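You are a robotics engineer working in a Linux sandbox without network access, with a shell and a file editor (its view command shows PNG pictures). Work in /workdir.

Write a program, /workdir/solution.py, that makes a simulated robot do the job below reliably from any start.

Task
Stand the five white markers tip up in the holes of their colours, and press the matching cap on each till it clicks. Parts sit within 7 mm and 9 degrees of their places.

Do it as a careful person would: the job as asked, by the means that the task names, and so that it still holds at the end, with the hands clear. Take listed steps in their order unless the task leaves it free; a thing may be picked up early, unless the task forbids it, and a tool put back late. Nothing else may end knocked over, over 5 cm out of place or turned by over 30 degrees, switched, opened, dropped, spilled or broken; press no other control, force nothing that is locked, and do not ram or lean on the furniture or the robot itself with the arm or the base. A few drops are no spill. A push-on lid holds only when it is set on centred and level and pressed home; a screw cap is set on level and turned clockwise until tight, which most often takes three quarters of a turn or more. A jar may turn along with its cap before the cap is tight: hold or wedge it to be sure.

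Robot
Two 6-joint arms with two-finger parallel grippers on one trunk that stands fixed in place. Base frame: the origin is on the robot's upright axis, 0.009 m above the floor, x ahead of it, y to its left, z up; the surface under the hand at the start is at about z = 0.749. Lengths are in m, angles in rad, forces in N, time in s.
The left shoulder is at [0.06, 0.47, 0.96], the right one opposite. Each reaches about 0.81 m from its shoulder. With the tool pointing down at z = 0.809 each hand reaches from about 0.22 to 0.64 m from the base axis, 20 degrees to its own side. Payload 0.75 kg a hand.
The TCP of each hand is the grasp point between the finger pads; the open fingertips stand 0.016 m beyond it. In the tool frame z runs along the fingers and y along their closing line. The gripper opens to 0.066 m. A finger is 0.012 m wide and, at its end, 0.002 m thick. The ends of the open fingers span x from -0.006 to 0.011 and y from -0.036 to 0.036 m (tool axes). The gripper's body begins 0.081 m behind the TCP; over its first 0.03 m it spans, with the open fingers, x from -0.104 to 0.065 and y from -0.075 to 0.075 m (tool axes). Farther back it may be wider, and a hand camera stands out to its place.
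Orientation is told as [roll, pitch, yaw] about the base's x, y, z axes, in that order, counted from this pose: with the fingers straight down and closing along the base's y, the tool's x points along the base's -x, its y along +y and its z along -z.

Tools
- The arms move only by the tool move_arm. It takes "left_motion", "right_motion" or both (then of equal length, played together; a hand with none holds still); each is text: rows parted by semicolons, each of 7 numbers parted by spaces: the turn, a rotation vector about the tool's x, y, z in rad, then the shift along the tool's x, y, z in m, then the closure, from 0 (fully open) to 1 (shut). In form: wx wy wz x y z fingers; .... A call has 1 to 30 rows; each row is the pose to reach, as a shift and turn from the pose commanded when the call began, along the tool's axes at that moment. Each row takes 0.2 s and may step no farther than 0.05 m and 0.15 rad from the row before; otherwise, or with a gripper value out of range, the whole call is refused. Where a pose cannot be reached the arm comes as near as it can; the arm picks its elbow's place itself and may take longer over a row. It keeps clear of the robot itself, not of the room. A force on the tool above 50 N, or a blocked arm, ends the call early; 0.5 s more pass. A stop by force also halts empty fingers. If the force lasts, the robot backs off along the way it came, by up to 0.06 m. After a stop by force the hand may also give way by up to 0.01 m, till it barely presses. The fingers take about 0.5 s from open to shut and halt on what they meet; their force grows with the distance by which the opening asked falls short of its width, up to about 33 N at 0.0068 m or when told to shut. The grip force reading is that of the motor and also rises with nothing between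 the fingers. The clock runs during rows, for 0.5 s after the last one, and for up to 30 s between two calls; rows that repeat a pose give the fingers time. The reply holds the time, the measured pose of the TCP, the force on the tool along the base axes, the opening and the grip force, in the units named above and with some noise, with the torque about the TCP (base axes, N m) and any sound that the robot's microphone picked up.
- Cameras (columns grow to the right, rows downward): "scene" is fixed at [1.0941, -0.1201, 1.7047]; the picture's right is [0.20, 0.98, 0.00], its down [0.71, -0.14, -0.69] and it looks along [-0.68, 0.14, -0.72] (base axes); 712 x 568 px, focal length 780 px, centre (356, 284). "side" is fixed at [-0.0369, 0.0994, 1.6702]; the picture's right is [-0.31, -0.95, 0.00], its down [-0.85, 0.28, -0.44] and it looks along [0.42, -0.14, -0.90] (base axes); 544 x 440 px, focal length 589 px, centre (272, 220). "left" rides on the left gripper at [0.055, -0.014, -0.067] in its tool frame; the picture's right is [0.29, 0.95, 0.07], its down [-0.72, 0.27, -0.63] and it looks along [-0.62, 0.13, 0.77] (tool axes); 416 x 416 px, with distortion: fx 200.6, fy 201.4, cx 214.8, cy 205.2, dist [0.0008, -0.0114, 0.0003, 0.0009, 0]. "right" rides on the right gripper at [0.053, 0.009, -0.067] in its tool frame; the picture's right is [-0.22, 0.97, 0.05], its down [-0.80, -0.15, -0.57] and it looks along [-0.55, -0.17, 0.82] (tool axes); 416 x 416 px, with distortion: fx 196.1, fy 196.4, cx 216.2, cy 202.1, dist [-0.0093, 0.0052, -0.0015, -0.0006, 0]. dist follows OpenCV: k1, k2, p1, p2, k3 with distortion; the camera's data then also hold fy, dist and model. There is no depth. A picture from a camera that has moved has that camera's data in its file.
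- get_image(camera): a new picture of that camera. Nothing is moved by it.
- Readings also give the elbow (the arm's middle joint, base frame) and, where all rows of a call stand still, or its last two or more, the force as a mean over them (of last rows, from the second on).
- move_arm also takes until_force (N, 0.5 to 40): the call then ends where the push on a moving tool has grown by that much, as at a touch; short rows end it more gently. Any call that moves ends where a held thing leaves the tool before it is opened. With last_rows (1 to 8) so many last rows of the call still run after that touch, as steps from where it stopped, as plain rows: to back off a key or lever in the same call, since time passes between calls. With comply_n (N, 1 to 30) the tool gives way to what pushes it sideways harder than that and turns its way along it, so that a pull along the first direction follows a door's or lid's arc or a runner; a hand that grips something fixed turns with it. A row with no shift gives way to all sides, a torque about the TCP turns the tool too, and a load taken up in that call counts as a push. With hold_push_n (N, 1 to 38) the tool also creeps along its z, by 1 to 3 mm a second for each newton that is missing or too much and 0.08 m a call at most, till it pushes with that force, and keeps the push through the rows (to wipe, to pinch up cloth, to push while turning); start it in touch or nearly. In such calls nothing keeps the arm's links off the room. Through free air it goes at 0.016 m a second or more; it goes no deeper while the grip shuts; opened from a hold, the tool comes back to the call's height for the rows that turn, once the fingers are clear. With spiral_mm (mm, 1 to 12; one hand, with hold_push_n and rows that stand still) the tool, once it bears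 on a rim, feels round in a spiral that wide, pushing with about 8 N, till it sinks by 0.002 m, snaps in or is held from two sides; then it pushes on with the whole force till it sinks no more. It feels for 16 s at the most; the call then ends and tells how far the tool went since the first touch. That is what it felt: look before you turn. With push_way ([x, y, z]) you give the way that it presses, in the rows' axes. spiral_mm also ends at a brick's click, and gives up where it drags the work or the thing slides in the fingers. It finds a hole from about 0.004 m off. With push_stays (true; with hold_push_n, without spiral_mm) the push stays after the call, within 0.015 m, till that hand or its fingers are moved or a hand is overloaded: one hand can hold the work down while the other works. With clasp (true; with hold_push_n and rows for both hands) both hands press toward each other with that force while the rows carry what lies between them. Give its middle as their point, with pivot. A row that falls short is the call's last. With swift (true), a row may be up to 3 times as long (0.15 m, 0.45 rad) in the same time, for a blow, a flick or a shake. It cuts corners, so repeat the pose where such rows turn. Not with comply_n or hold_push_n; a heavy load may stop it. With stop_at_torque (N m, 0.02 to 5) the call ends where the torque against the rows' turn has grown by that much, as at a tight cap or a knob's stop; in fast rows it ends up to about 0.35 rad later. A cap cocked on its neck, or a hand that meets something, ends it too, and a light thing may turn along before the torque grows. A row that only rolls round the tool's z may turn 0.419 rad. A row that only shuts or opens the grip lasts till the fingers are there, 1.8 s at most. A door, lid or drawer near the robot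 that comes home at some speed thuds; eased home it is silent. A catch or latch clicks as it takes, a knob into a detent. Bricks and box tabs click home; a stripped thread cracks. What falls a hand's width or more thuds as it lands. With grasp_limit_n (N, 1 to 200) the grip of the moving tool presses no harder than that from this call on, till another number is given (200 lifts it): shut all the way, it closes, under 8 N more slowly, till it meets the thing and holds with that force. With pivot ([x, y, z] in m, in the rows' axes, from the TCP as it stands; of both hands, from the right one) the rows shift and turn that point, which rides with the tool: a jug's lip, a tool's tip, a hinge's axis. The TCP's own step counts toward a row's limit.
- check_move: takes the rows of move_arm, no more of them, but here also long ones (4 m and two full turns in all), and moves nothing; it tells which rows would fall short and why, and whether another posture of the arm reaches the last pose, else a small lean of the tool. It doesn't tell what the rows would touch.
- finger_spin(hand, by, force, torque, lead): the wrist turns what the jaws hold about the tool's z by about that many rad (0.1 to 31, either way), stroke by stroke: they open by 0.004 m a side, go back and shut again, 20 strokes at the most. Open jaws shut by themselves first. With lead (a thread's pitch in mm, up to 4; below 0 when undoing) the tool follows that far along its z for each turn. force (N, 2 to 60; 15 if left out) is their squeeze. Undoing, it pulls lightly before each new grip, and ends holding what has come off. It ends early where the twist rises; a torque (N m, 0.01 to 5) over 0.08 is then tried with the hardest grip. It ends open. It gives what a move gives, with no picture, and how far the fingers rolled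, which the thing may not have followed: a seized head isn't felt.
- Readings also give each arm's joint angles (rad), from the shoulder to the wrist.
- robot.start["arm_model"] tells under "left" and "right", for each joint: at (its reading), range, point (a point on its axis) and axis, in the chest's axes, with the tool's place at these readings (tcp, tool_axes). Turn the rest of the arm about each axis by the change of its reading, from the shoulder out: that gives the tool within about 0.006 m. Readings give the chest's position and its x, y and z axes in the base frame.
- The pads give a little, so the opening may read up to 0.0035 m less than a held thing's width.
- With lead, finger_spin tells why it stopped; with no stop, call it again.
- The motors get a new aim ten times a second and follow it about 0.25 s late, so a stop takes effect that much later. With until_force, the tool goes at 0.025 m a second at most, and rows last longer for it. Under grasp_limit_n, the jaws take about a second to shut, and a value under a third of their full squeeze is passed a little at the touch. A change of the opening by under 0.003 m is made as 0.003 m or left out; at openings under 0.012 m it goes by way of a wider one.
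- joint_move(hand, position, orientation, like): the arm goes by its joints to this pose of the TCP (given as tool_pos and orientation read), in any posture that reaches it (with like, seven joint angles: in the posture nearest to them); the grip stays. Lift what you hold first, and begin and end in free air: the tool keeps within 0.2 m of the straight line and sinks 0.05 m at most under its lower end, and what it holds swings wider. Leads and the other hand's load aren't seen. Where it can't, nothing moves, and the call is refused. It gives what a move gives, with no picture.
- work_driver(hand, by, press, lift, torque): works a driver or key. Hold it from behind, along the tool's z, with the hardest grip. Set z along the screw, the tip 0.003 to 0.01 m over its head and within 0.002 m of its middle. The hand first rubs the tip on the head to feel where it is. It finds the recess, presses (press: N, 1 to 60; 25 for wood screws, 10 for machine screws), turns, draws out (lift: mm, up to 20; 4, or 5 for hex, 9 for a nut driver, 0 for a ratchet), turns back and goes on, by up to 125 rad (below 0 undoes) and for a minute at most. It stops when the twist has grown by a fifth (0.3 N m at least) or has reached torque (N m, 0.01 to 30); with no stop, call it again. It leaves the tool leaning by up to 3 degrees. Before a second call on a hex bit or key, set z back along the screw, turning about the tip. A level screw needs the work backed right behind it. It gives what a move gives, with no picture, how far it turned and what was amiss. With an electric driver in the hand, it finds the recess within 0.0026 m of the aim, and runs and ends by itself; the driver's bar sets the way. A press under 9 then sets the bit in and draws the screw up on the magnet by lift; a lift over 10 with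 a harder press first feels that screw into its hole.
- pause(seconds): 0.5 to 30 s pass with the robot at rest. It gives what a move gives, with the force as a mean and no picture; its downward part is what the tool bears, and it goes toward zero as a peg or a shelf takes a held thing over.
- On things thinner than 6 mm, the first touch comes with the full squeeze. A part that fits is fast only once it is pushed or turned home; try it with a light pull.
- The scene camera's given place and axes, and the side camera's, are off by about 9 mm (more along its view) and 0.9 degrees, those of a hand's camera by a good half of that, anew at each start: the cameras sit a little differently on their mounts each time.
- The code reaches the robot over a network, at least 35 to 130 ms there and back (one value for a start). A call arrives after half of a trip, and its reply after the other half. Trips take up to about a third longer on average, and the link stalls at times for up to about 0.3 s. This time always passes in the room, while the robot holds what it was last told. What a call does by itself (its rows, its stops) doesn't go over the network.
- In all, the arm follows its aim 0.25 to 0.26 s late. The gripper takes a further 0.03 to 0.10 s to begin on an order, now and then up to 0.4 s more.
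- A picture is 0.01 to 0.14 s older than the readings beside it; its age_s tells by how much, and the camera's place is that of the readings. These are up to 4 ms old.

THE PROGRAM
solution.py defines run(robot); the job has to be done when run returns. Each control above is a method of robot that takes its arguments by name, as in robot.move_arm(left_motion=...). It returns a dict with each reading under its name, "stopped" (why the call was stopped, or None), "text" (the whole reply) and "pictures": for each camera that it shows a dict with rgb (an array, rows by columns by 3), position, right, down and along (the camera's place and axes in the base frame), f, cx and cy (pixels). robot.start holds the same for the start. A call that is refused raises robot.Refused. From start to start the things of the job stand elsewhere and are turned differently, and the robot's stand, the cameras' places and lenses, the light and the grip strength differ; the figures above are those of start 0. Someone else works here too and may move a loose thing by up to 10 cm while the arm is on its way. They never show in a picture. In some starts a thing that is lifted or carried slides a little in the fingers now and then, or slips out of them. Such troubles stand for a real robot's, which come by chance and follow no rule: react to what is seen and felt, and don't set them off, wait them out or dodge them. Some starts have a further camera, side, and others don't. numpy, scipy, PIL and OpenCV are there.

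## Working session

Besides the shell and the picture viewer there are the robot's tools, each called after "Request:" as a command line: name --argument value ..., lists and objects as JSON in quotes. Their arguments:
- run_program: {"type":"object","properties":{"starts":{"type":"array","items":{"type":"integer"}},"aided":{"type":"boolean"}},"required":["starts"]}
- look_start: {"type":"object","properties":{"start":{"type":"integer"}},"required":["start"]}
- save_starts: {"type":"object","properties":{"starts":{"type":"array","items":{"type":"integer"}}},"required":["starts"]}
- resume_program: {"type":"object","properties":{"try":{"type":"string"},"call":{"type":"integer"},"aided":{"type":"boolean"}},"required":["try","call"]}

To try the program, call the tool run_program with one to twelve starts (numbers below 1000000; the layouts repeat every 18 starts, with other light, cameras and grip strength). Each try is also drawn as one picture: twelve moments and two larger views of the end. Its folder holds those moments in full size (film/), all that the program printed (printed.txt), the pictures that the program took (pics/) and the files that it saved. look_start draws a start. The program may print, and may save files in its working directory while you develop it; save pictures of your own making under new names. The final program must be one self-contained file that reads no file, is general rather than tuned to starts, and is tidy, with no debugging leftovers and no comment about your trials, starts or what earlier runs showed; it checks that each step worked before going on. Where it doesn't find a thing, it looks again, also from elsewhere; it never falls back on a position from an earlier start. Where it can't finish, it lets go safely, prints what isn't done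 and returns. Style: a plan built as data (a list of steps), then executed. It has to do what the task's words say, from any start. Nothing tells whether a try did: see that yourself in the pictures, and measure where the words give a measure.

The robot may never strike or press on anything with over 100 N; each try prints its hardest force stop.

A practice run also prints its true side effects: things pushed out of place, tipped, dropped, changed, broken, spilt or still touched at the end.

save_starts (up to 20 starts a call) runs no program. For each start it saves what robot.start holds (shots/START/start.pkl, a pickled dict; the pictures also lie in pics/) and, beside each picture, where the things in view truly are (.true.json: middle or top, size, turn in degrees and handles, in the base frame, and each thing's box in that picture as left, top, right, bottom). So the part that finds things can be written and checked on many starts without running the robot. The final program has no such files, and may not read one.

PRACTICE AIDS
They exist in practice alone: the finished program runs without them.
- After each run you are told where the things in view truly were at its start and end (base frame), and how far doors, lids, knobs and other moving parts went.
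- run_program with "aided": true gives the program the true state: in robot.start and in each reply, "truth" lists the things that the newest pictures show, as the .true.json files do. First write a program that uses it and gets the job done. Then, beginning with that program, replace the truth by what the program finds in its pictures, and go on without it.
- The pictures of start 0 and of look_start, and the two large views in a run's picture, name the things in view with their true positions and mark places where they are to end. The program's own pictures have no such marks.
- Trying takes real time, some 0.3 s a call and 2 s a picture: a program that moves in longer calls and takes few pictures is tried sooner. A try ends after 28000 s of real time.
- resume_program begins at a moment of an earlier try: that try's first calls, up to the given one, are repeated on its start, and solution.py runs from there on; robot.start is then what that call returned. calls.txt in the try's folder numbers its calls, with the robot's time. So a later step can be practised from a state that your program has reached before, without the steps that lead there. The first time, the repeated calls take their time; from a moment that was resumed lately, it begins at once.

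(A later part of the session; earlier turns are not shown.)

Request:
run_program --starts '[0]' --aided true

```text
start 0: the program ran to its end; ended at 48 s after 55 calls; force stops 0; side effects: the hand isn't clear of marker stand; picture: runs/002_start0/film.png
truly, at the start (base frame, m): marker stand middle [0.422, 0.051, 0.773], turned -91.0 degrees; red brush marker middle [0.396, 0.196, 0.757], turned 95.0 degrees; orange brush marker middle [0.375, -0.184, 0.757], turned 72.0 degrees; green brush marker middle [0.348, 0.244, 0.757], turned -75.0 degrees; blue brush marker middle [0.322, 0.007, 0.757], turned 23.0 degrees; purple brush marker middle [0.416, -0.089, 0.757], turned 90.0 degrees; red marker cap middle [0.489, -0.133, 0.757], turned -6.0 degrees; orange marker cap middle [0.338, 0.281, 0.757], turned 30.0 degrees; green marker cap middle [0.281, -0.03, 0.757], turned 123.0 degrees; blue marker cap middle [0.448, 0.27, 0.757], turned -73.0 degrees; purple marker cap middle [0.483, 0.082, 0.757], turned -79.0 degrees; white thumb nut middle [0.388, -0.387, 0.778], turned -80.0 degrees; runner cover middle [0.388, -0.389, 0.765], turned -80.0 degrees; refill middle [0.388, -0.385, 0.761], turned -80.0 degrees; purple runner middle [0.388, -0.389, 0.767], turned -80.0 degrees; flower print scrap middle [0.594, 0.302, 0.751], turned -150.0 degrees
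truly, at the end (base frame, m): marker stand middle [0.422, 0.051, 0.773], turned -91.0 degrees; red brush marker middle [0.396, 0.196, 0.757], turned 95.0 degrees; orange brush marker middle [0.375, -0.184, 0.757], turned 72.0 degrees; green brush marker middle [0.348, 0.244, 0.757], turned -75.0 degrees; blue brush marker middle [0.322, 0.007, 0.757], turned 23.0 degrees; purple brush marker middle [0.416, -0.089, 0.757], turned 90.0 degrees; red marker cap middle [0.478, -0.141, 0.757], turned -11.0 degrees; orange marker cap middle [0.338, 0.281, 0.757], turned 30.0 degrees; green marker cap middle [0.281, -0.03, 0.757], turned 123.0 degrees; blue marker cap middle [0.448, 0.27, 0.757], turned -73.0 degrees; purple marker cap middle [0.483, 0.082, 0.757], turned -79.0 degrees; happy easter strip middle [0.684, 0.048, 0.752], turned -132.0 degrees; grid paper middle [0.69, 0.077, 0.751], turned -91.0 degrees; clear tape runner middle [0.699, -0.165, 0.762], turned -86.0 degrees; grey craft mat middle [0.747, 0.1, 0.75], turned -86.0 degrees; flower print scrap middle [0.594, 0.302, 0.751], turned -150.0 degrees
truly, parts that move: tape runner roller turns from 0 (shut) to 360 (open) degrees: 0 at the start, 0 to 0 on the way, 0 at the end
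.] err [ -4.4  -4.3 -19.2] [-1.6  1.7  0.2] [-0.4, 0.6, -2.9] [0.77, 0.478, 0.0, 1.464, 0.002, 1.243, 0.764] None [] 24.80 0.44
cmd [ 396. -144.  908.] err [ -3.8  -3.9 -16.7] [-1.6  1.7  0.2] [0.1, -0.5, -2.5] [0.77, 0.478, 0.0, 1.463, 0.002, 1.243, 0.764] None [] 25.50 0.46
cmd [ 396. -144.  906.] err [ -3.6  -3.7 -14.7] [-1.5  1.6  0.3] [2.2, 1.9, -0.7] [0.77, 0.478, 0.0, 1.463, 0.002, 1.241, 0.764] None [] 26.30 0.45
cmd [ 396. -144.  904.] err [ -2.3  -2.3 -12.5] [-1.1  1.2  0.2] [3.5, 4.4, -0.3] [0.77, 0.476, 0.0, 1.463, 0.002, 1.23, 0.764] None [] 27.10 0.46
cmd [ 396. -144.  902.] err [ -2.   -2.  -10.5] [-1.   1.1  0.2] [2.8, 4.3, 0.4] [0.77, 0.476, 0.0, 1.463, 0.002, 1.229, 0.764] None [] 27.90 0.58
cmd [ 396. -144.  900.] err [-1.2 -1.4 -8.5] [-0.8  0.9  0.2] [2.0, 3.0, 0.6] [0.77, 0.476, 0.0, 1.463, 0.002, 1.223, 0.764] None [] 28.60 0.43
cmd [ 396. -144.  898.] err [-1.2 -1.3 -7.3] [-0.7  0.8  0.2] [2.2, 2.0, 0.8] [0.77, 0.476, 0.0, 1.464, 0.002, 1.22, 0.764] None [] 29.40 0.43
cmd [ 396. -144.  896.] err [-0.9 -1.5 -6.3] [-0.7  0.7  0.2] [2.3, 2.6, 0.8] [0.768, 0.476, 0.0, 1.468, 0.002, 1.215, 0.764] None [] 30.20 0.46
cmd [ 400. -100.  830.] err [-4.2 -5.5 -6.9] [-1.   0.9  0.3] [-4.4, -4.5, 1.3] [0.826, 0.668, 0.0, 1.37, 0.002, 1.126, 0.819] None [] 31.60 0.78
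snap 0.5654664039611816
cmd [ 500. -133.  800.] err [-4.2 -4.2 -8.3] [-0.6  0.8  0.1] [-6.3, -5.1, 0.1] [0.651, 0.901, 0.0, 1.038, 0.002, 1.22, 0.649] None [] 33.50 1.06
snap 0.6070001125335693
cmd [ 490. -110.  800.] err [-4.1 -3.9 -9.6] [-0.7  0.9 -0.3] [-2.4, -2.6, 1.1] [0.696, 0.934, 0.0, 0.979, 0.0, 1.25, -0.798] None [] 37.10 1.92
snap 0.40880775451660156
cmd [ 380. -150.  800.] err [ -4.7  -3.9 -13.6] [-1.3  1.2 -0.1] [4.0, 3.6, -2.8] [0.787, 0.602, 0.0, 1.646, -0.002, 0.927, -0.712] None [] 38.90 1.10
snap 0.46019792556762695
cmd [440.   0. 860.] err [-2.2 -7.1 -7.7] [-0.3  0.2  3. ] [0.4, -0.5, 1.0] [0.887, 1.201, 0.0, 0.239, 0.0, 1.709, 0.834] None [] 42.60 1.97
snap 0.3760237693786621
cmd [450.   0. 830.] err [-8.7 -8.  -2.5] [-0.6  0.6  2.9] [-0.4, -1.7, 1.9] [0.881, 1.234, 0.0, 0.255, 0.0, 1.667, 0.829] None [] 44.10 0.79
snap 0.4180440902709961
cmd [450.   0. 830.] err [-9.9 -9.1 -8.9] [-1.   0.9  2.9] [0.7, 0.5, 0.1] [0.881, 1.234, 0.0, 0.278, 0.0, 1.655, 0.829] None [] 45.80 0.80
snap 0.3255577087402344
cmd [450.   0. 830.] err [ -9.7  -9.3 -12. ] [-1.1  0.9  2.9] [3.1, 3.3, -0.1] [0.881, 1.234, 0.0, 0.286, 0.0, 1.646, 0.829] None [] 47.50 0.81
snap 0.3347485065460205
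```

```bash
cd /workdir; ls -R runs/002_start0 | head -70 | tr '\n' ' '; head -c 7500 runs/002_start0/printed.txt; head -5 runs/002_start0/calls.txt
```

```text
runs/002_start0: calls.txt film film.png log.pkl pics printed.txt solution.py  runs/002_start0/film: 00_0s.png 01_5s.png 02_11s.png 03_11s.png 04_16s.png 05_22s.png 06_27s.png 07_33s.png 08_39s.png 09_39s.png 10_44s.png 11_48s.png  runs/002_start0/pics: 000_left.json 000_left.png 000_right.json 000_right.png 000_scene.json 000_scene.png 000_side.json 000_side.png 003_right.json 003_right.png 046_right.json 046_right.png 049_right.json 049_right.png 051_right.json 051_right.png 054_right.json 054_right.png 056_right.json 056_right.png 059_right.json 059_right.png 061_right.json 061_right.png 063_right.json 063_right.png /workdir/runs/002_start0 ['.link', 'solution.py', 'printed.txt', 'pics'] ['Refused', '__class__', '__copy__', '__deepcopy__', '__delattr__', '__dict__', '__dir__', '__doc__', '__eq__', '__firstlineno__', '__format__', '__ge__', '__getattr__', '__getattribute__', '__getstate__', '__gt__', '__hash__', '__init__', '__init_subclass__', '__le__', '__lt__', '__module__', '__ne__', '__new__', '__reduce__', '__reduce_ex__', '__repr__', '__setattr__', '__sizeof__', '__static_attributes__', '__str__', '__subclasshook__', '__weakref__', '_answer', '_n', 'start']
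time: 1.1
left_tool_pos: [0.3843, 0.162, 0.9755]
left_orientation: [0.012, 0.012, -0.004]
left_contact_force: [-1.6, 2.0, -1.1]
left_moment: [-0.09, -0.03, 0.01]
left_gripper_width: 0.066
left_finger_force: 0.1
left_joint angles: [0.759, 0.333, 0.0, 1.4, 0.0, 1.426, 0.756]
left_elbow: [0.1721, 0.3641, 1.2239]
right_tool_pos: [0.3961, -0.1451, 0.8935]
right_orientation: [-0.016, 0.017, 0.005]
right_contact_force: [-3.9, -3.4, 1.5]
right_moment: [-0.15, 0.06, -0.01]
right_gripper_width: 0.066
right_finger_force: 0.0
right_joint angles: [0.768, 0.48, 0.0, 1.45, 0.002, 1.236, 0.761]
right_elbow: [0.1969, -0.337, 1.199]
chest position: [0.0002, 0.0, 0.96]
chest axes: [[1.0, 0.0, 0.0], [0.0, 1.0, 0.0], [0.0, 0.0, 1.0]] ['stopped', 'text', 'time', 'left_tool_pos', 'left_orientation', 'left_contact_force', 'left_moment', 'left_gripper_width', 'left_finger_force', 'left_joint angles', 'left_elbow', 'right_tool_pos', 'right_orientation', 'right_contact_force', 'right_moment', 'right_gripper_width', 'right_finger_force', 'right_joint angles', 'right_elbow', 'chest position', 'chest axes', 'truth', 'pictures'] 0.7068116664886475
cmd [ 400. -140.  900.] err [-3.4 -4.6 -7.2] [-0.9  1.   0.3] [-5.0, -4.6, 0.0] [0.768, 0.483, 0.0, 1.449, 0.002, 1.234, 0.761] None [] 1.90 0.43
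time: 1.9
left_tool_pos: [0.3843, 0.162, 0.9755]
left_orientation: [0.012, 0.012, -0.004]
left_contact_force: [-1.6, 1.3, -1.2]
left_mean force: [-1.2, 1.34, -0.87]
left_moment: [-0.06, -0.04, -0.01]
left_gripper_width: 0.066
left_finger_force: 0.0
left_joint angles: [0.759, 0.333, 0.0, 1.4, 0.0, 1.426, 0.756]
left_elbow: [0.1721, 0.3641, 1.2239]
right_tool_pos: [0.3966, -0.1446, 0.8928]
right_orientation: [-0.016, 0.017, 0.005]
right_contact_force: [-5.0, -4.6, 0.0]
right_mean force: [-4.1, -3.84, 0.35]
right_moment: [-0.15, 0.05, 0.01]
right_gripper_width: 0.066
right_finger_force: 0.0
right_joint angles: [0.768, 0.483, 0.0, 1.449, 0.002, 1.234, 0.761]
right_elbow: [0.198, -0.3371, 1.198]
right joints allow a turn about the tool's z of: [2.269, -3.84]
chest position: [0.0002, 0.0, 0.96]
chest axes: [[1.0, 0.0, 0.0], [0.0, 1.0, 0.0], [0.0, 0.0, 1.0]] ['stopped', 'text', 'time', 'left_tool_pos', 'left_orientation', 'left_contact_force', 'left_mean force', 'left_moment', 'left_gripper_width', 'left_finger_force', 'left_joint angles', 'left_elbow', 'right_tool_pos', 'right_orientation', 'right_contact_force', 'right_mean force', 'right_moment', 'right_gripper_width', 'right_finger_force', 'right_joint angles', 'right_elbow', "right joints allow a turn about the tool's z of", 'chest position', 'chest axes', 'truth', 'pictures']
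snap 0.4942042827606201
taken ['stopped', 'text', 'taken', 'truth', 'pictures']
cmd [ 402. -140.  900.] err [-3.8 -3.  -6.8] [-0.7  0.8  0.3] [-4.6, -3.8, -0.8] [0.768, 0.487, 0.0, 1.44, 0.002, 1.234, 0.761] None [] 2.80 0.46
cmd [ 404. -140.  900.] err [-3.5 -2.5 -6. ] [-0.6  0.7  0.2] [-3.9, -3.6, -2.1] [0.766, 0.49, 0.0, 1.431, 0.002, 1.236, 0.761] None [] 3.50 0.47
cmd [ 406. -140.  900.] err [-3.4 -2.5 -5.9] [-0.6  0.6  0.2] [-4.3, -4.6, -1.3] [0.763, 0.496, 0.0, 1.422, 0.002, 1.239, 0.757] None [] 4.30 0.45
cmd [ 408. -140.  900.] err [-3.6 -2.4 -7. ] [-0.6  0.7  0.2] [-4.1, -3.3, -0.1] [0.761, 0.501, 0.0, 1.415, 0.002, 1.241, 0.756] None [] 5.10 0.49
cmd [ 410. -140.  900.] err [-3.6 -2.3 -7.3] [-0.6  0.7  0.2] [-5.4, -4.6, -0.7] [0.757, 0.506, 0.0, 1.407, 0.002, 1.244, 0.752] None [] 5.90 0.63
cmd [ 408. -140.  900.] err [-1.6 -2.4 -7.3] [-0.6  0.7  0.2] [-0.7, -1.1, -0.8] [0.757, 0.506, 0.0, 1.408, 0.002, 1.244, 0.752] None [] 6.70 0.51
cmd [ 406. -140.  900.] err [-0.2 -1.5 -7. ] [-0.6  0.7  0.2] [2.6, 1.9, 2.1] [0.759, 0.506, 0.0, 1.408, 0.002, 1.244, 0.754] None [] 7.40 0.51
cmd [ 404. -140.  900.] err [ 0.5 -2.2 -8.2] [-0.8  0.8  0.2] [2.4, 2.0, 1.0] [0.761, 0.506, 0.0, 1.412, 0.002, 1.243, 0.756] None [] 8.30 0.57
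cmd [ 402. -140.  900.] err [  0.   -2.8 -11.3] [-1.   1.   0.2] [3.3, 2.5, 0.3] [0.763, 0.506, 0.0, 1.422, 0.002, 1.239, 0.757] None [] 9.10 0.54
cmd [ 400. -140.  900.] err [ -0.7  -2.5 -13.1] [-1.2  1.2  0.2] [5.1, 3.9, -0.1] [0.766, 0.506, 0.0, 1.431, 0.002, 1.236, 0.761] None [] 9.80 0.52
cmd [ 398. -140.  900.] err [ -0.4  -3.  -15.1] [-1.3  1.4  0.2] [5.8, 4.4, 0.0] [0.77, 0.506, 0.0, 1.438, 0.002, 1.232, 0.764] None [] 10.60 0.53
cmd [ 396. -140.  900.] err [ -0.5  -3.5 -14.7] [-1.3  1.4  0.2] [5.0, 5.6, -0.2] [0.771, 0.499, 0.0, 1.447, 0.002, 1.23, 0.766] None [] 11.40 0.62
cmd [ 396. -138.  900.] err [ -1.7  -4.2 -14.8] [-1.3  1.4  0.2] [1.9, 2.4, -1.5] [0.775, 0.499, 0.0, 1.447, 0.002, 1.229, 0.77] None [] 12.20 0.47
cmd [ 396. -136.  900.] err [ -2.2  -4.2 -14.1] [-1.2  1.3  0.2] [-1.9, -1.8, -1.8] [0.78, 0.499, 0.0, 1.443, 0.002, 1.229, 0.775] None [] 12.90 0.47
cmd [ 396. -134.  900.] err [ -1.7  -4.6 -12.5] [-1.   1.1  0.2] [-1.9, -2.3, -1.7] [0.78, 0.499, 0.0, 1.438, 0.002, 1.232, 0.777] None [] 13.70 0.45
cmd [ 396. -132.  900.] err [ -2.1  -3.3 -10. ] [-0.8  0.9  0.2] [-2.8, -3.7, -1.4] [0.785, 0.499, 0.0, 1.429, 0.002, 1.234, 0.78] None [] 14.50 0.46
cmd [ 396. -130.  900.] err [-2.3 -4.  -8.9] [-0.8  0.8  0.2] [-3.6, -3.6, -1.0] [0.789, 0.499, 0.0, 1.426, 0.002, 1.236, 0.784] None [] 15.30 0.48
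cmd [ 396. -132.  900.] err [-2.3 -2.  -8.9] [-0.8  0.8  0.2] [-0.7, -0.7, 0.1] [0.789, 0.499, 0.0, 1.426, 0.002, 1.236, 0.784] None [] 16.10 0.42
cmd [ 396. -134.  900.] err [-2.1 -0.3 -9. ] [-0.8  0.8  0.2] [3.0, 2.0, 1.0] [0.787, 0.499, 0.0, 1.426, 0.002, 1.236, 0.782] None [] 16.90 0.58
cmd [ 396. -136.  900.] err [ -2.4  -0.4 -11. ] [-1.   1.   0.2] [3.8, 4.3, 0.9] [0.785, 0.499, 0.0, 1.433, 0.002, 1.234, 0.78] None [] 17.60 0.42
cmd [ 396. -138.  900.] err [ -1.8  -1.1 -12.5] [-1.1  1.2  0.2] [3.9, 5.0, 0.1] [0.78, 0.499, 0.0, 1.438, 0.002, 1.232, 0.777] None [] 18.40 0.43
cmd [ 396. -140.  900.] err [ -1.9  -1.9 -14.9] [-1.3  1.4  0.2] [4.3, 5.0, -0.1] [0.777, 0.499, 0.0, 1.447, 0.002, 1.229, 0.771] None [] 19.20 0.45
cmd [ 396. -142.  900.] err [ -2.6  -1.4 -15.5] [-1.3  1.4  0.2] [5.8, 4.9, -1.0] [0.775, 0.496, 0.0, 1.456, 0.002, 1.225, 0.77] None [] 20.00 0.43
cmd [ 396. -144.  900.] err [ -2.3  -2.2 -14.7] [-1.3  1.4  0.2] [4.4, 5.1, -0.1] [0.77, 0.489, 0.0, 1.464, 0.002, 1.223, 0.764] None [] 20.90 0.51
cmd [ 396. -144.  902.] err [ -2.3  -2.2 -16.7] [-1.3  1.4  0.2] [4.6, 4.4, -1.2] [0.77, 0.489, 0.0, 1.464, 0.002, 1.223, 0.764] None [] 21.60 0.46
cmd [ 396. -144.  904.] err [ -2.5  -2.1 -17.6] [-1.3  1.4  0.2] [2.7, 3.0, -2.3] [0.77, 0.487, 0.0, 1.464, 0.002, 1.225, 0.764] None [] 22.40 0.59
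cmd [ 396. -144.  906.] err [ -2.8  -2.6 -17.7] [-1.4  1.4  0.2] [2.3, 2.1, -2.5] [0.77, 0.483, 0.0, 1.464, 0.002, 1.229, 0.764] None [] 23.20 0.44
cmd [ 396. -144.  908.] err [ -3.9  -3.7 -19. ] [-1.6  1.7  0.2] [-0.5, 0.2, -3.2] [0.77, 0.482, 0.0, 1.464, 0.002, 1.237, 0.764] None [] 24.00 0.42
cmd [ 396. -144.  910.] err [ -4.4  -4.3 -19.2] [-1.6  1.7  0.2] [-0.4, 0.6, -2.9] [0.77, 0.478, 0.0, 1.461 1.1 s joint_move
2 1.9 s move_arm
3 2.0 s get_image
4 2.8 s move_arm
5 3.5 s move_arm
```

```bash
cd /workdir; cat > dev/mo.py <<'E'
import sys,cv2,numpy as np
# mo.py cols scale files...
cols=int(sys.argv[1]);sc=float(sys.argv[2]);ims=[]
for f in sys.argv[3:]:
    im=cv2.imread(f);im=cv2.resize(im,None,fx=sc,fy=sc,interpolation=cv2.INTER_CUBIC if sc>1 else cv2.INTER_AREA)
    if ims: im=cv2.resize(im,ims[0].shape[1::-1])
    cv2.putText(im,f.split('/')[-1][:-4],(3,14),0,.45,(0,255,255),1);ims.append(im)
while len(ims)%cols: ims.append(ims[0]*0)
cv2.imwrite('/workdir/dev/v.png',np.vstack([np.hstack(ims[i:i+cols]) for i in range(0,len(ims),cols)]))
E
python3 dev/mo.py 3 1.5 runs/002_start0/pics/0[0-9][1-9]*.png runs/002_start0/pics/0[1-9]0*.png 2>/dev/null || python3 dev/mo.py 3 1.5 runs/002_start0/pics/0[0-9][1-9]*.png
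```

```text
(no output)
```

View /workdir/dev/v.png

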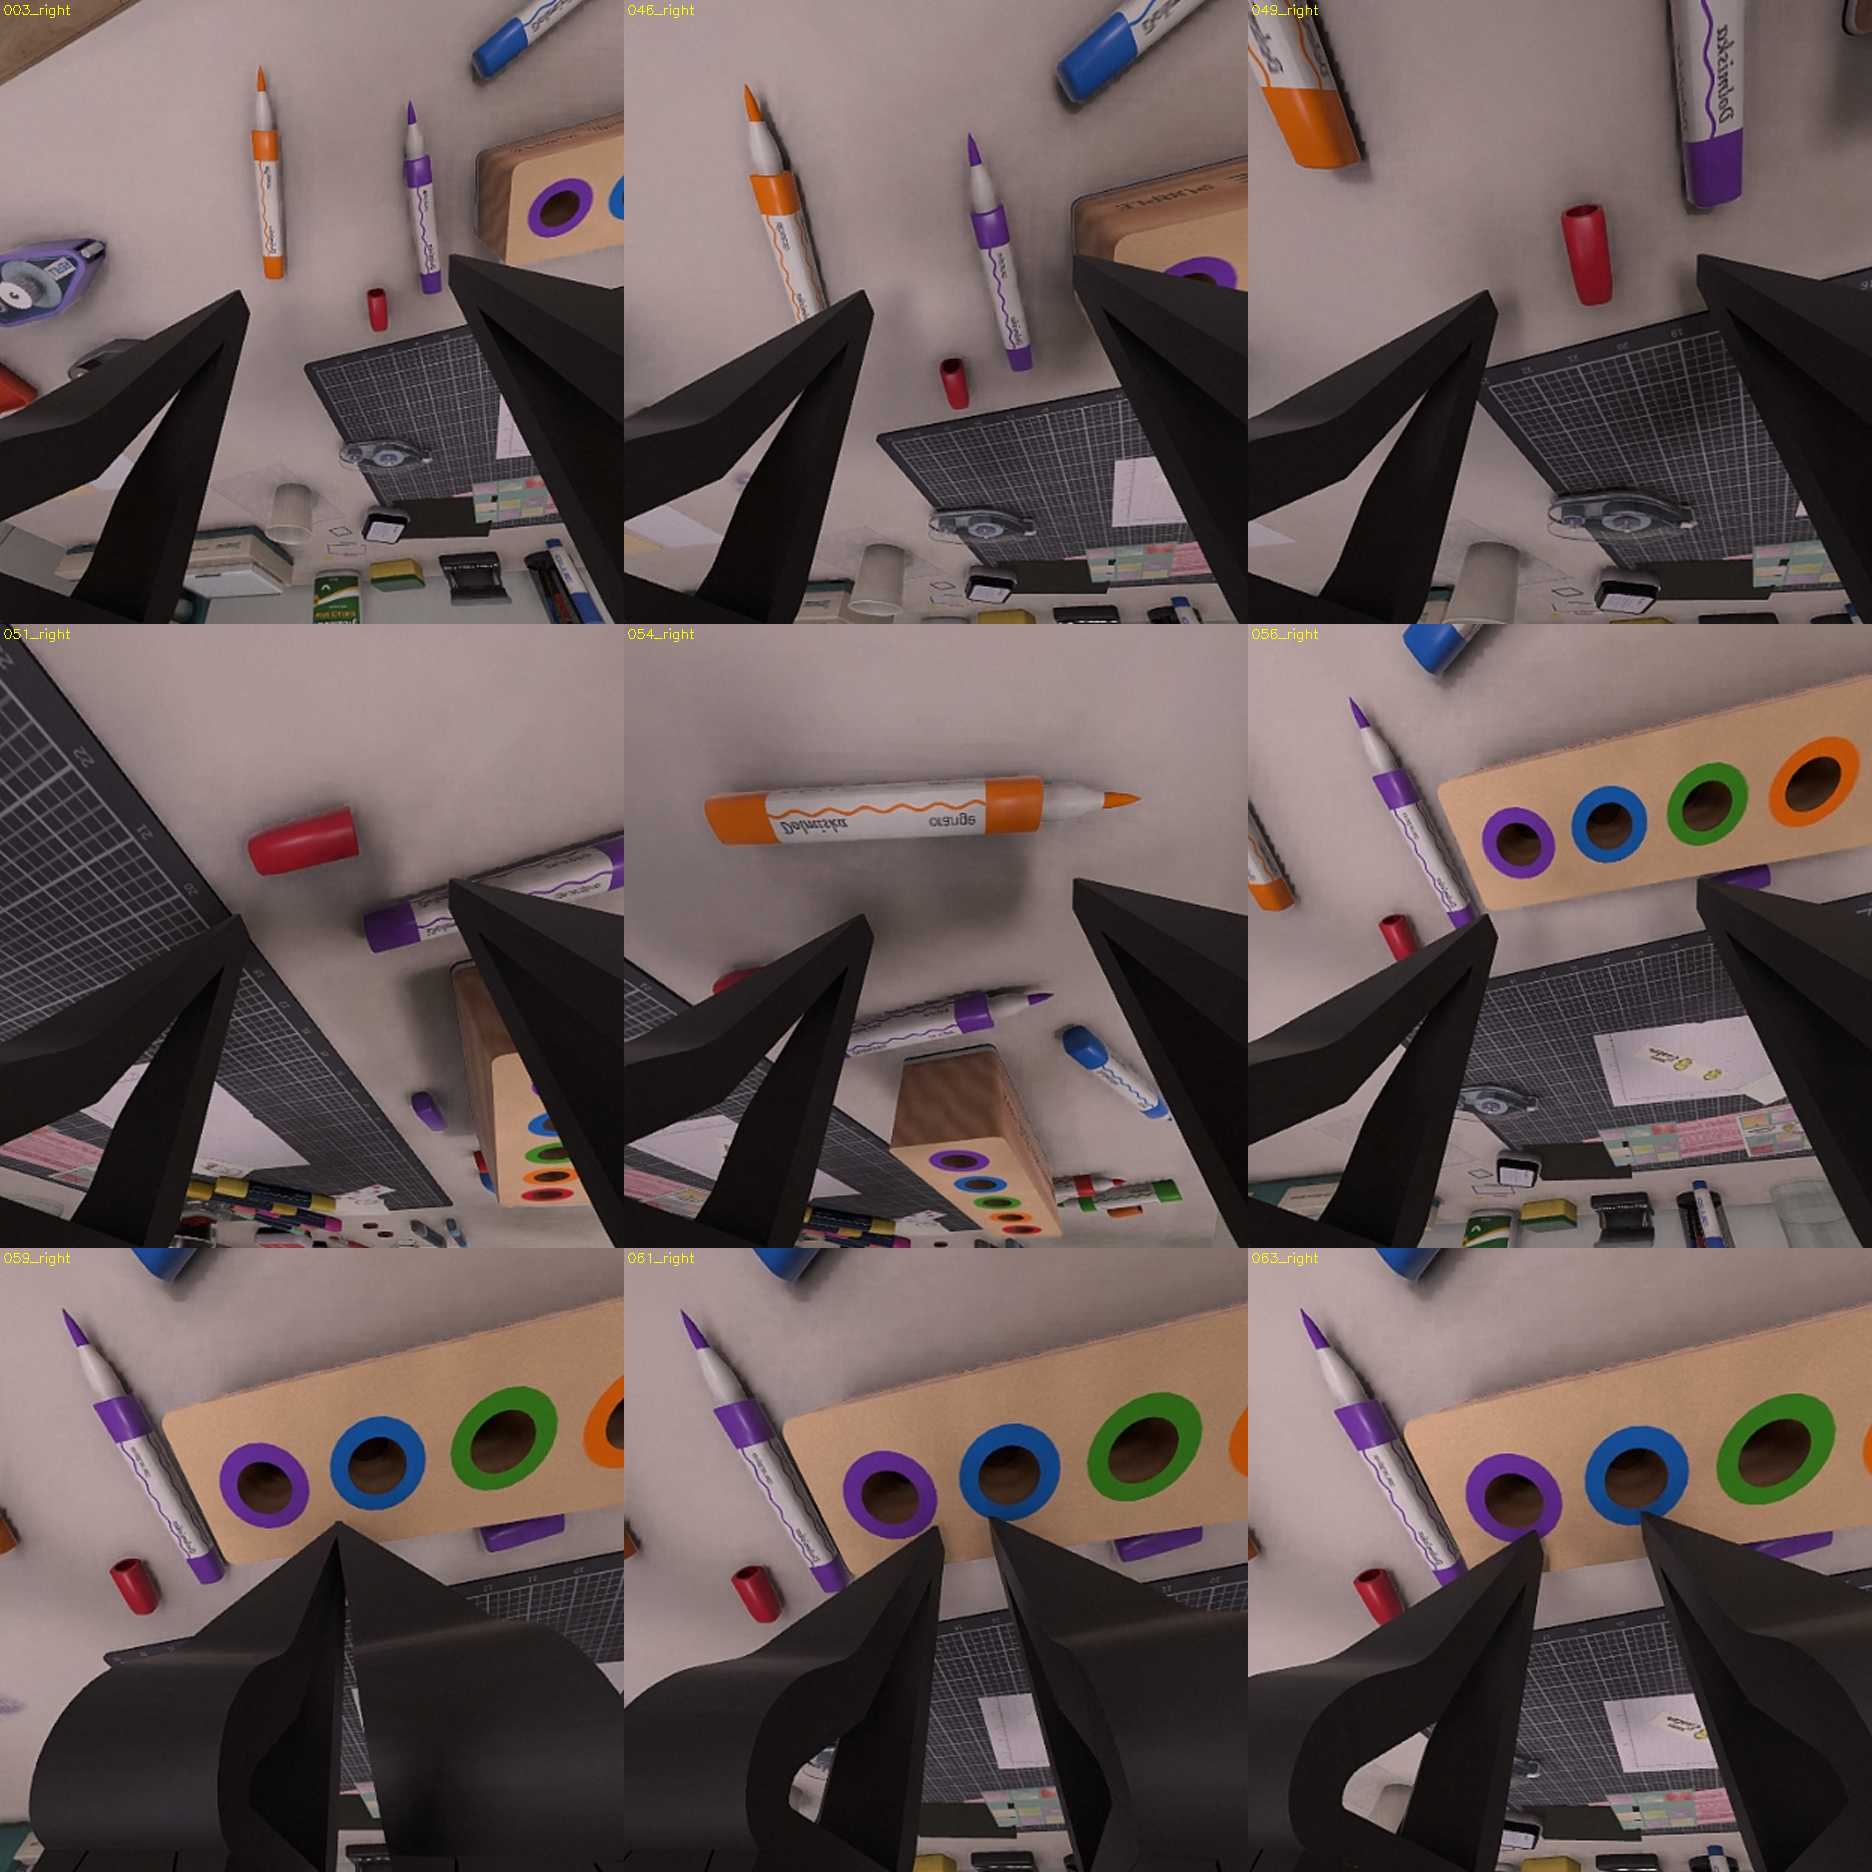

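```bash
cd /workdir; cat > dev/kin0.py <<'E'
import numpy as np, pickle, time, os
from scipy.spatial.transform import Rotation as Rot
R0=np.diag([-1.,1,-1])
def rx(a): c,s=np.cos(a),np.sin(a); return np.array([[1,0,0],[0,c,-s],[0,s,c]])
def ry(a): c,s=np.cos(a),np.sin(a); return np.array([[c,0,s],[0,1,0],[-s,0,c]])
def rz(a): c,s=np.cos(a),np.sin(a); return np.array([[c,-s,0],[s,c,0],[0,0,1]])
LT=ry(np.pi/2)
def pose(r,h): return Rot.from_euler('xyz',r[h+'_orientation']).as_matrix()@R0, np.array(r[h+'_tool_pos'])
LO=np.array([-3.05,-1.81,.035,-3.05,-1.83,-3.05]);HI=np.array([3.05,1.22,3.1,3.05,2.2,3.05])
class Kin:
    def __init__(s,h):
        s.sg=1 if h=='right' else -1
        s.S=np.array([.06,-.47*s.sg,.96]);s.sign=np.array([s.sg,1,1,s.sg,1,s.sg]);s.L=0.1998
    def chain(s,q):
        A=rz(q[0]);B=A@ry(q[1]);e=s.S+B@[.06,0,.3];C=B@ry(q[2]-np.pi/2);w=e+C[:,0]*.3
        D=C@rx(q[3]);E=D@ry(q[4]);F=E@rx(q[5])
        return F@LT,w+F[:,0]*s.L,np.array([s.S,s.S,e,w,w,w]),np.array([A[:,2],A[:,1],A[:,1],C[:,0],D[:,1],E[:,0]])
    def fk(s,q): return s.chain(q)[:2]
    def ik(s,R,p,near=None):
        w=p-R[:,2]*s.L-s.S;q0=np.arctan2(w[1],w[0]);r=np.hypot(w[0],w[1]);d=np.hypot(r,w[2]);a=np.hypot(.06,.3);b=.3
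        if d>=a+b: return None
        up=np.arctan2(w[2],r)+np.arccos((a*a+d*d-b*b)/(2*a*d))
        q1=np.pi/2-up-np.arctan2(.06,.3);pit=np.arctan2(a*np.sin(up)-w[2],r-a*np.cos(up))
        M=(rz(q0)@ry(pit)).T@R@LT.T
        out=[]
        for g in (1,-1):
            out.append(np.array([q0,q1,pit-q1+np.pi/2,np.arctan2(g*M[1,0],-g*M[2,0]),g*np.arccos(np.clip(M[0,0],-1,1)),np.arctan2(g*M[0,1],g*M[0,2])]))
        return out if near is None else min(out,key=lambda q:np.abs(q-near).sum())
    def read(s,r,h): return np.delete(r[h+'_joint angles'],2)*s.sign
    def like(s,q): return [float(v) for v in np.insert(q*s.sign,2,0)]
E
cat dev/kin0.py > solution.py; cat >> solution.py <<'E'
def run(robot):
    LOG=[];rng=np.random.default_rng(1)
    st=[t for t in robot.start['truth'] if t['name']=='marker stand'][0];c=np.array(st['centre'])
    def jm(h,K,q):
        R,p=K.fk(q)
        return robot.joint_move(hand=h,position=list(p),orientation=list(Rot.from_matrix(R@R0.T).as_euler('xyz')),like=K.like(q))
    def park(h):
        K=Kin(h);jm(h,K,K.ik(R0,np.array([.33,-.47*K.sg,1.05]))[0])
    park('left');park('right')
    for h in ('left','right'):
        K=Kin(h);n=0
        while n<36:
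            yaw=rng.uniform(-np.pi,np.pi);tilt=rng.uniform(-.6,1.05)
            R=rz(yaw)@ry(-tilt)@rx(rng.uniform(-.2,.2))@R0
            v=R@[-.15,0,1];v/=np.linalg.norm(v)
            p=c+[-.03,0,0]+rng.uniform(-.03,.03,3)*[1,1,0]-v*rng.uniform(.2,.36)-R@[.05,0,-.067]
            if p[2]<c[2]+.12 or p[0]<.27: continue
            qs=K.ik(R,p)
            if qs is None: continue
            q=min(qs,key=lambda q:abs(q[3]))
            if (q<LO+.15).any() or (q>HI-.1).any() or q[2]<.6 or abs(q[4])<.3 or K.chain(q)[2][3][2]<.95: continue
            try: r=jm(h,K,q)
            except robot.Refused as e: print(e);continue
            n+=1
            LOG.append(dict(h=h,kind='jm',qc=q,r=r))
            for k in range(3):
                q2=q+rng.normal(0,.03,6)*(k>0)
                Ra,pa=K.fk(q);Rb,pb=K.fk(q2)
                w=Rot.from_matrix(Ra.T@Rb).as_rotvec();d=Ra.T@(pb-pa)
                rows=[np.r_[w*min(1,i/3),d*min(1,i/3),0] for i in range(1,5)]
                r=robot.move_arm(**{h+'_motion':';'.join(' '.join('%.6f'%v for v in x) for x in rows)})
                q=q2
                LOG.append(dict(h=h,kind='mv',qc=q,r=r,pic=robot.get_image(camera=h) if k!=1 else None))
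            LOG.append(dict(h=h,kind='pause',qc=q,r=robot.pause(seconds=1)))
        try: park(h)
        except robot.Refused as e: print(e)
    pickle.dump((robot.start,LOG),open('log.pkl','wb'))
E
```

```text
(no output)
```

Request:
run_program --starts '[0,11,16]' --aided true

```text
start 0: the program ran to its end; ended at 595 s after 508 calls; force stops 0; side effects: none; picture: runs/003_start0/film.png
truly, at the start (base frame, m): marker stand middle [0.422, 0.051, 0.773], turned -91.0 degrees; red brush marker middle [0.396, 0.196, 0.757], turned 95.0 degrees; orange brush marker middle [0.375, -0.184, 0.757], turned 72.0 degrees; green brush marker middle [0.348, 0.244, 0.757], turned -75.0 degrees; blue brush marker middle [0.322, 0.007, 0.757], turned 23.0 degrees; purple brush marker middle [0.416, -0.089, 0.757], turned 90.0 degrees; red marker cap middle [0.489, -0.133, 0.757], turned -6.0 degrees; orange marker cap middle [0.338, 0.281, 0.757], turned 30.0 degrees; green marker cap middle [0.281, -0.03, 0.757], turned 123.0 degrees; blue marker cap middle [0.448, 0.27, 0.757], turned -73.0 degrees; purple marker cap middle [0.483, 0.082, 0.757], turned -79.0 degrees; white thumb nut middle [0.388, -0.387, 0.778], turned -80.0 degrees; runner cover middle [0.388, -0.389, 0.765], turned -80.0 degrees; refill middle [0.388, -0.385, 0.761], turned -80.0 degrees; purple runner middle [0.388, -0.389, 0.767], turned -80.0 degrees; flower print scrap middle [0.594, 0.302, 0.751], turned -150.0 degrees
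truly, at the end (base frame, m): marker stand middle [0.422, 0.051, 0.773], turned -91.0 degrees; red brush marker middle [0.396, 0.196, 0.757], turned 95.0 degrees; orange brush marker middle [0.375, -0.184, 0.757], turned 72.0 degrees; green brush marker middle [0.348, 0.244, 0.757], turned -75.0 degrees; blue brush marker middle [0.322, 0.007, 0.757], turned 23.0 degrees; purple brush marker middle [0.416, -0.089, 0.757], turned 90.0 degrees; red marker cap middle [0.489, -0.133, 0.757], turned -6.0 degrees; orange marker cap middle [0.338, 0.281, 0.757], turned 30.0 degrees; green marker cap middle [0.281, -0.03, 0.757], turned 123.0 degrees; blue marker cap middle [0.448, 0.27, 0.757], turned -73.0 degrees; purple marker cap middle [0.483, 0.082, 0.757], turned -79.0 degrees; white thumb nut middle [0.388, -0.387, 0.778], turned -80.0 degrees; runner cover middle [0.388, -0.389, 0.765], turned -80.0 degrees; refill middle [0.388, -0.385, 0.761], turned -80.0 degrees; purple runner middle [0.388, -0.389, 0.767], turned -80.0 degrees; cassette middle [0.486, -0.379, 0.758], turned -88.0 degrees

start 11: the program ran to its end; ended at 583 s after 508 calls; force stops 0; side effects: none; picture: runs/003_start11/film.png
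truly, at the start (base frame, m): marker stand middle [0.508, 0.046, 0.786], turned -100.0 degrees; red brush marker middle [0.447, -0.083, 0.77], turned -95.0 degrees; orange brush marker middle [0.449, -0.142, 0.77], turned -84.0 degrees; green brush marker middle [0.369, 0.005, 0.77], turned 160.0 degrees; blue brush marker middle [0.404, 0.113, 0.77], turned 104.0 degrees; purple brush marker middle [0.489, 0.248, 0.77], turned 82.0 degrees; red marker cap middle [0.371, 0.207, 0.77], turned 81.0 degrees; orange marker cap middle [0.442, 0.054, 0.77], turned 85.0 degrees; green marker cap middle [0.352, -0.11, 0.77], turned 50.0 degrees; blue marker cap middle [0.484, 0.198, 0.77], turned -155.0 degrees; purple marker cap middle [0.542, -0.121, 0.772], turned 174.0 degrees; white thumb nut middle [0.325, -0.364, 0.793], turned -59.0 degrees; runner cover middle [0.326, -0.366, 0.78], turned -59.0 degrees; refill middle [0.323, -0.361, 0.775], turned -59.0 degrees; purple runner middle [0.326, -0.366, 0.781], turned -59.0 degrees; cassette middle [0.472, -0.39, 0.772], turned -74.0 degrees
truly, at the end (base frame, m): marker stand middle [0.508, 0.046, 0.786], turned -100.0 degrees; red brush marker middle [0.447, -0.083, 0.77], turned -95.0 degrees; orange brush marker middle [0.449, -0.142, 0.77], turned -84.0 degrees; green brush marker middle [0.369, 0.005, 0.77], turned 160.0 degrees; blue brush marker middle [0.404, 0.113, 0.77], turned 104.0 degrees; purple brush marker middle [0.489, 0.248, 0.77], turned 82.0 degrees; red marker cap middle [0.371, 0.207, 0.77], turned 81.0 degrees; orange marker cap middle [0.442, 0.054, 0.77], turned 85.0 degrees; green marker cap middle [0.352, -0.11, 0.77], turned 50.0 degrees; blue marker cap middle [0.484, 0.198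, 0.77], turned -155.0 degrees; purple marker cap middle [0.542, -0.121, 0.772], turned 174.0 degrees; white thumb nut middle [0.325, -0.364, 0.793], turned -59.0 degrees; runner cover middle [0.326, -0.366, 0.78], turned -59.0 degrees; refill middle [0.323, -0.361, 0.775], turned -59.0 degrees; purple runner middle [0.326, -0.366, 0.781], turned -59.0 degrees; cassette middle [0.472, -0.39, 0.772], turned -74.0 degrees
truly, parts that move: tape runner roller turns from 0 (shut) to 360 (open) degrees: 0 at the start, 0 to 0 on the way, 0 at the end

start 16: the program ran to its end; ended at 614 s after 508 calls; force stops 0; side effects: none; picture: runs/003_start16/film.png
truly, at the start (base frame, m): marker stand middle [0.454, 0.049, 0.79], turned -94.0 degrees; red brush marker middle [0.413, 0.199, 0.774], turned -85.0 degrees; orange brush marker middle [0.339, 0.244, 0.774], turned 89.0 degrees; green brush marker middle [0.424, -0.091, 0.774], turned -88.0 degrees; blue brush marker middle [0.425, -0.13, 0.774], turned -89.0 degrees; purple brush marker middle [0.383, 0.093, 0.774], turned -9.0 degrees; red marker cap middle [0.31, -0.084, 0.774], turned 61.0 degrees; orange marker cap middle [0.436, 0.26, 0.774], turned 1.0 degrees; green marker cap middle [0.333, 0.015, 0.774], turned 44.0 degrees; blue marker cap middle [0.285, 0.051, 0.774], turned -45.0 degrees; purple marker cap middle [0.354, -0.211, 0.774], turned -57.0 degrees; flower print scrap middle [0.595, 0.298, 0.769], turned -152.0 degrees; white thumb nut middle [0.338, -0.423, 0.798], turned -65.0 degrees; runner cover middle [0.339, -0.425, 0.784], turned -65.0 degrees; refill middle [0.336, -0.421, 0.779], turned -65.0 degrees; purple runner middle [0.339, -0.425, 0.786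], turned -65.0 degrees
truly, at the end (base frame, m): marker stand middle [0.454, 0.049, 0.79], turned -94.0 degrees; red brush marker middle [0.413, 0.199, 0.774], turned -85.0 degrees; orange brush marker middle [0.339, 0.244, 0.774], turned 89.0 degrees; green brush marker middle [0.424, -0.091, 0.774], turned -88.0 degrees; blue brush marker middle [0.425, -0.13, 0.774], turned -89.0 degrees; purple brush marker middle [0.383, 0.093, 0.774], turned -9.0 degrees; red marker cap middle [0.31, -0.084, 0.774], turned 61.0 degrees; orange marker cap middle [0.436, 0.26, 0.774], turned 1.0 degrees; green marker cap middle [0.333, 0.015, 0.774], turned 44.0 degrees; blue marker cap middle [0.285, 0.051, 0.774], turned -45.0 degrees; purple marker cap middle [0.354, -0.211, 0.774], turned -57.0 degrees; white thumb nut middle [0.338, -0.423, 0.798], turned -65.0 degrees; runner cover middle [0.339, -0.425, 0.784], turned -65.0 degrees; refill middle [0.336, -0.421, 0.779], turned -65.0 degrees; purple runner middle [0.339, -0.425, 0.786], turned -65.0 degrees; cassette middle [0.459, -0.398, 0.775], turned -111.0 degrees
truly, parts that move: tape runner roller turns from 0 (shut) to 360 (open) degrees: 0 at the start, 0 to 0 on the way, 0 at the end
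```

```bash
cd /workdir; df -h . | tail -1; python3 -c "import matplotlib; print(matplotlib.__version__)"; cat > dev/fr.py <<'E'
import sys; sys.path.insert(0,'dev')
from kin0 import *
import matplotlib; matplotlib.use('Agg'); import matplotlib.pyplot as plt
np.set_printoptions(precision=2,suppress=True,linewidth=200)
fig,ax=plt.subplots(3,6,figsize=(20,10))
for i,st in enumerate((0,11,16)):
    S,L=pickle.load(open(f'runs/003_start{st}/log.pkl','rb'))
    for h in('left','right'):
        K=Kin(h);D=[];prev=None;fe=[];cr=[]
        for e in L:
            if e['h']!=h: continue
            q=K.read(e['r'],h);R,p=pose(e['r'],h);Rf,pf=K.fk(q);fe.append(np.r_[R.T@(pf-p)*1e3,np.array(e['r']['chest position'])*1e3-[0,0,960]])
            q=K.ik(R,p,q)
            if e['kind']=='mv': D.append(np.r_[q-prev,q-e['qc']])
            if e['kind']=='pause': cr.append(q-prev)
            prev=q
        D=np.array(D);print(st,h,np.mean(fe,0),np.std(fe,0),'creep',np.std(cr,0)*1e3)
        for j in range(6): ax[i,j].plot(D[:,j],D[:,6+j],'.');ax[i,j].grid(True);ax[i,j].set_ylim(-.04,.04)
plt.tight_layout();plt.savefig('dev/v.png',dpi=80)
E
python3 dev/fr.py
```

```text
/dev/vda        252G  1.8G   80G   3% /Traceback (most recent call last):
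  File "<string>", line 1, in <module>
    import matplotlib; print(matplotlib.__version__)
    ^^^^^^^^^^^^^^^^^
ModuleNotFoundError: No module named 'matplotlib'
Traceback (most recent call last):
  File "/workdir/dev/fr.py", line 3, in <module>
    import matplotlib; matplotlib.use('Agg'); import matplotlib.pyplot as plt
    ^^^^^^^^^^^^^^^^^
ModuleNotFoundError: No module named 'matplotlib'
```

```bash
cd /workdir; cat > dev/pl.py <<'E'
import cv2,numpy as np
COL=[(200,0,0),(0,0,220),(0,150,0),(0,140,255),(160,0,160),(0,0,0)]
def panel(series,xl=None,yl=None,W=260,H=220,title='',line=False):
    X=np.concatenate([s[0] for s in series]);Y=np.concatenate([s[1] for s in series])
    xl=xl or (X.min(),X.max()+1e-9);yl=yl or (Y.min(),Y.max()+1e-9)
    im=np.full((H,W,3),255,np.uint8)
    f=lambda x,y:(int((x-xl[0])/(xl[1]-xl[0])*(W-1)),int((yl[1]-y)/(yl[1]-yl[0])*(H-1)))
    cv2.line(im,f(xl[0],0),f(xl[1],0),(190,)*3);cv2.line(im,f(0,yl[0]),f(0,yl[1]),(190,)*3)
    for k,(x,y) in enumerate(series):
        P=[f(a,b) for a,b in zip(x,y)]
        for i,p in enumerate(P):
            cv2.circle(im,p,1,COL[k%6],-1)
            if line and i: cv2.line(im,P[i-1],p,COL[k%6])
    cv2.rectangle(im,(0,0),(W-1,H-1),(0,0,0))
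    cv2.putText(im,'%s x[%.3g,%.3g] y[%.3g,%.3g]'%(title,*xl,*yl),(3,12),0,.35,(0,0,0))
    return im
def grid(ps,cols):
    while len(ps)%cols: ps.append(ps[0]*0)
    cv2.imwrite('/workdir/dev/v.png',np.vstack([np.hstack(ps[i:i+cols]) for i in range(0,len(ps),cols)]))
E
sed -i 's/^import matplotlib.*/from pl import */; s/^fig,ax.*/ps=[]/; s/^plt.tight.*/grid(ps,6)/' dev/fr.py
python3 - <<'E'
s=open('/workdir/dev/fr.py').read()
s=s.replace("    for h in('left','right'):","    DD=[]\n    for h in('left','right'):")
s=s.replace("        for j in range(6): ax[i,j].plot(D[:,j],D[:,6+j],'.');ax[i,j].grid(True);ax[i,j].set_ylim(-.04,.04)","        DD.append(D)\n    for j in range(6): ps.append(panel([(D[:,j],D[:,6+j]) for D in DD],(-.07,.07),(-.04,.04)))")
open('/workdir/dev/fr.py','w').write(s)
E
python3 dev/fr.py
```

```text
0 left [0.03 0.01 0.33 0.2  0.   0.  ] [0.39 0.4  0.28 0.   0.   0.  ] creep [0.25 0.44 0.6  0.94 1.05 0.97]
0 right [ 0.13 -0.03  0.41  0.2   0.    0.  ] [0.39 0.41 0.35 0.   0.   0.  ] creep [0.32 0.34 0.97 0.95 1.03 0.58]
11 left [ 0.11 -0.01  0.34  0.   -0.1   0.  ] [0.39 0.41 0.35 0.   0.   0.  ] creep [0.18 0.52 1.36 0.65 0.84 0.47]
11 right [ 0.01  0.03  0.37  0.   -0.1   0.  ] [0.39 0.43 0.34 0.   0.   0.  ] creep [0.29 0.62 1.49 1.17 1.01 1.29]
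16 left [ 0.04  0.07  0.31  0.1   0.   -0.2 ] [0.37 0.37 0.32 0.   0.   0.  ] creep [0.23 0.43 0.94 0.66 0.83 1.03]
16 right [ 0.1  -0.06  0.35  0.1   0.   -0.2 ] [0.34 0.35 0.31 0.   0.   0.  ] creep [0.4  0.41 0.6  0.76 0.69 0.71]
```

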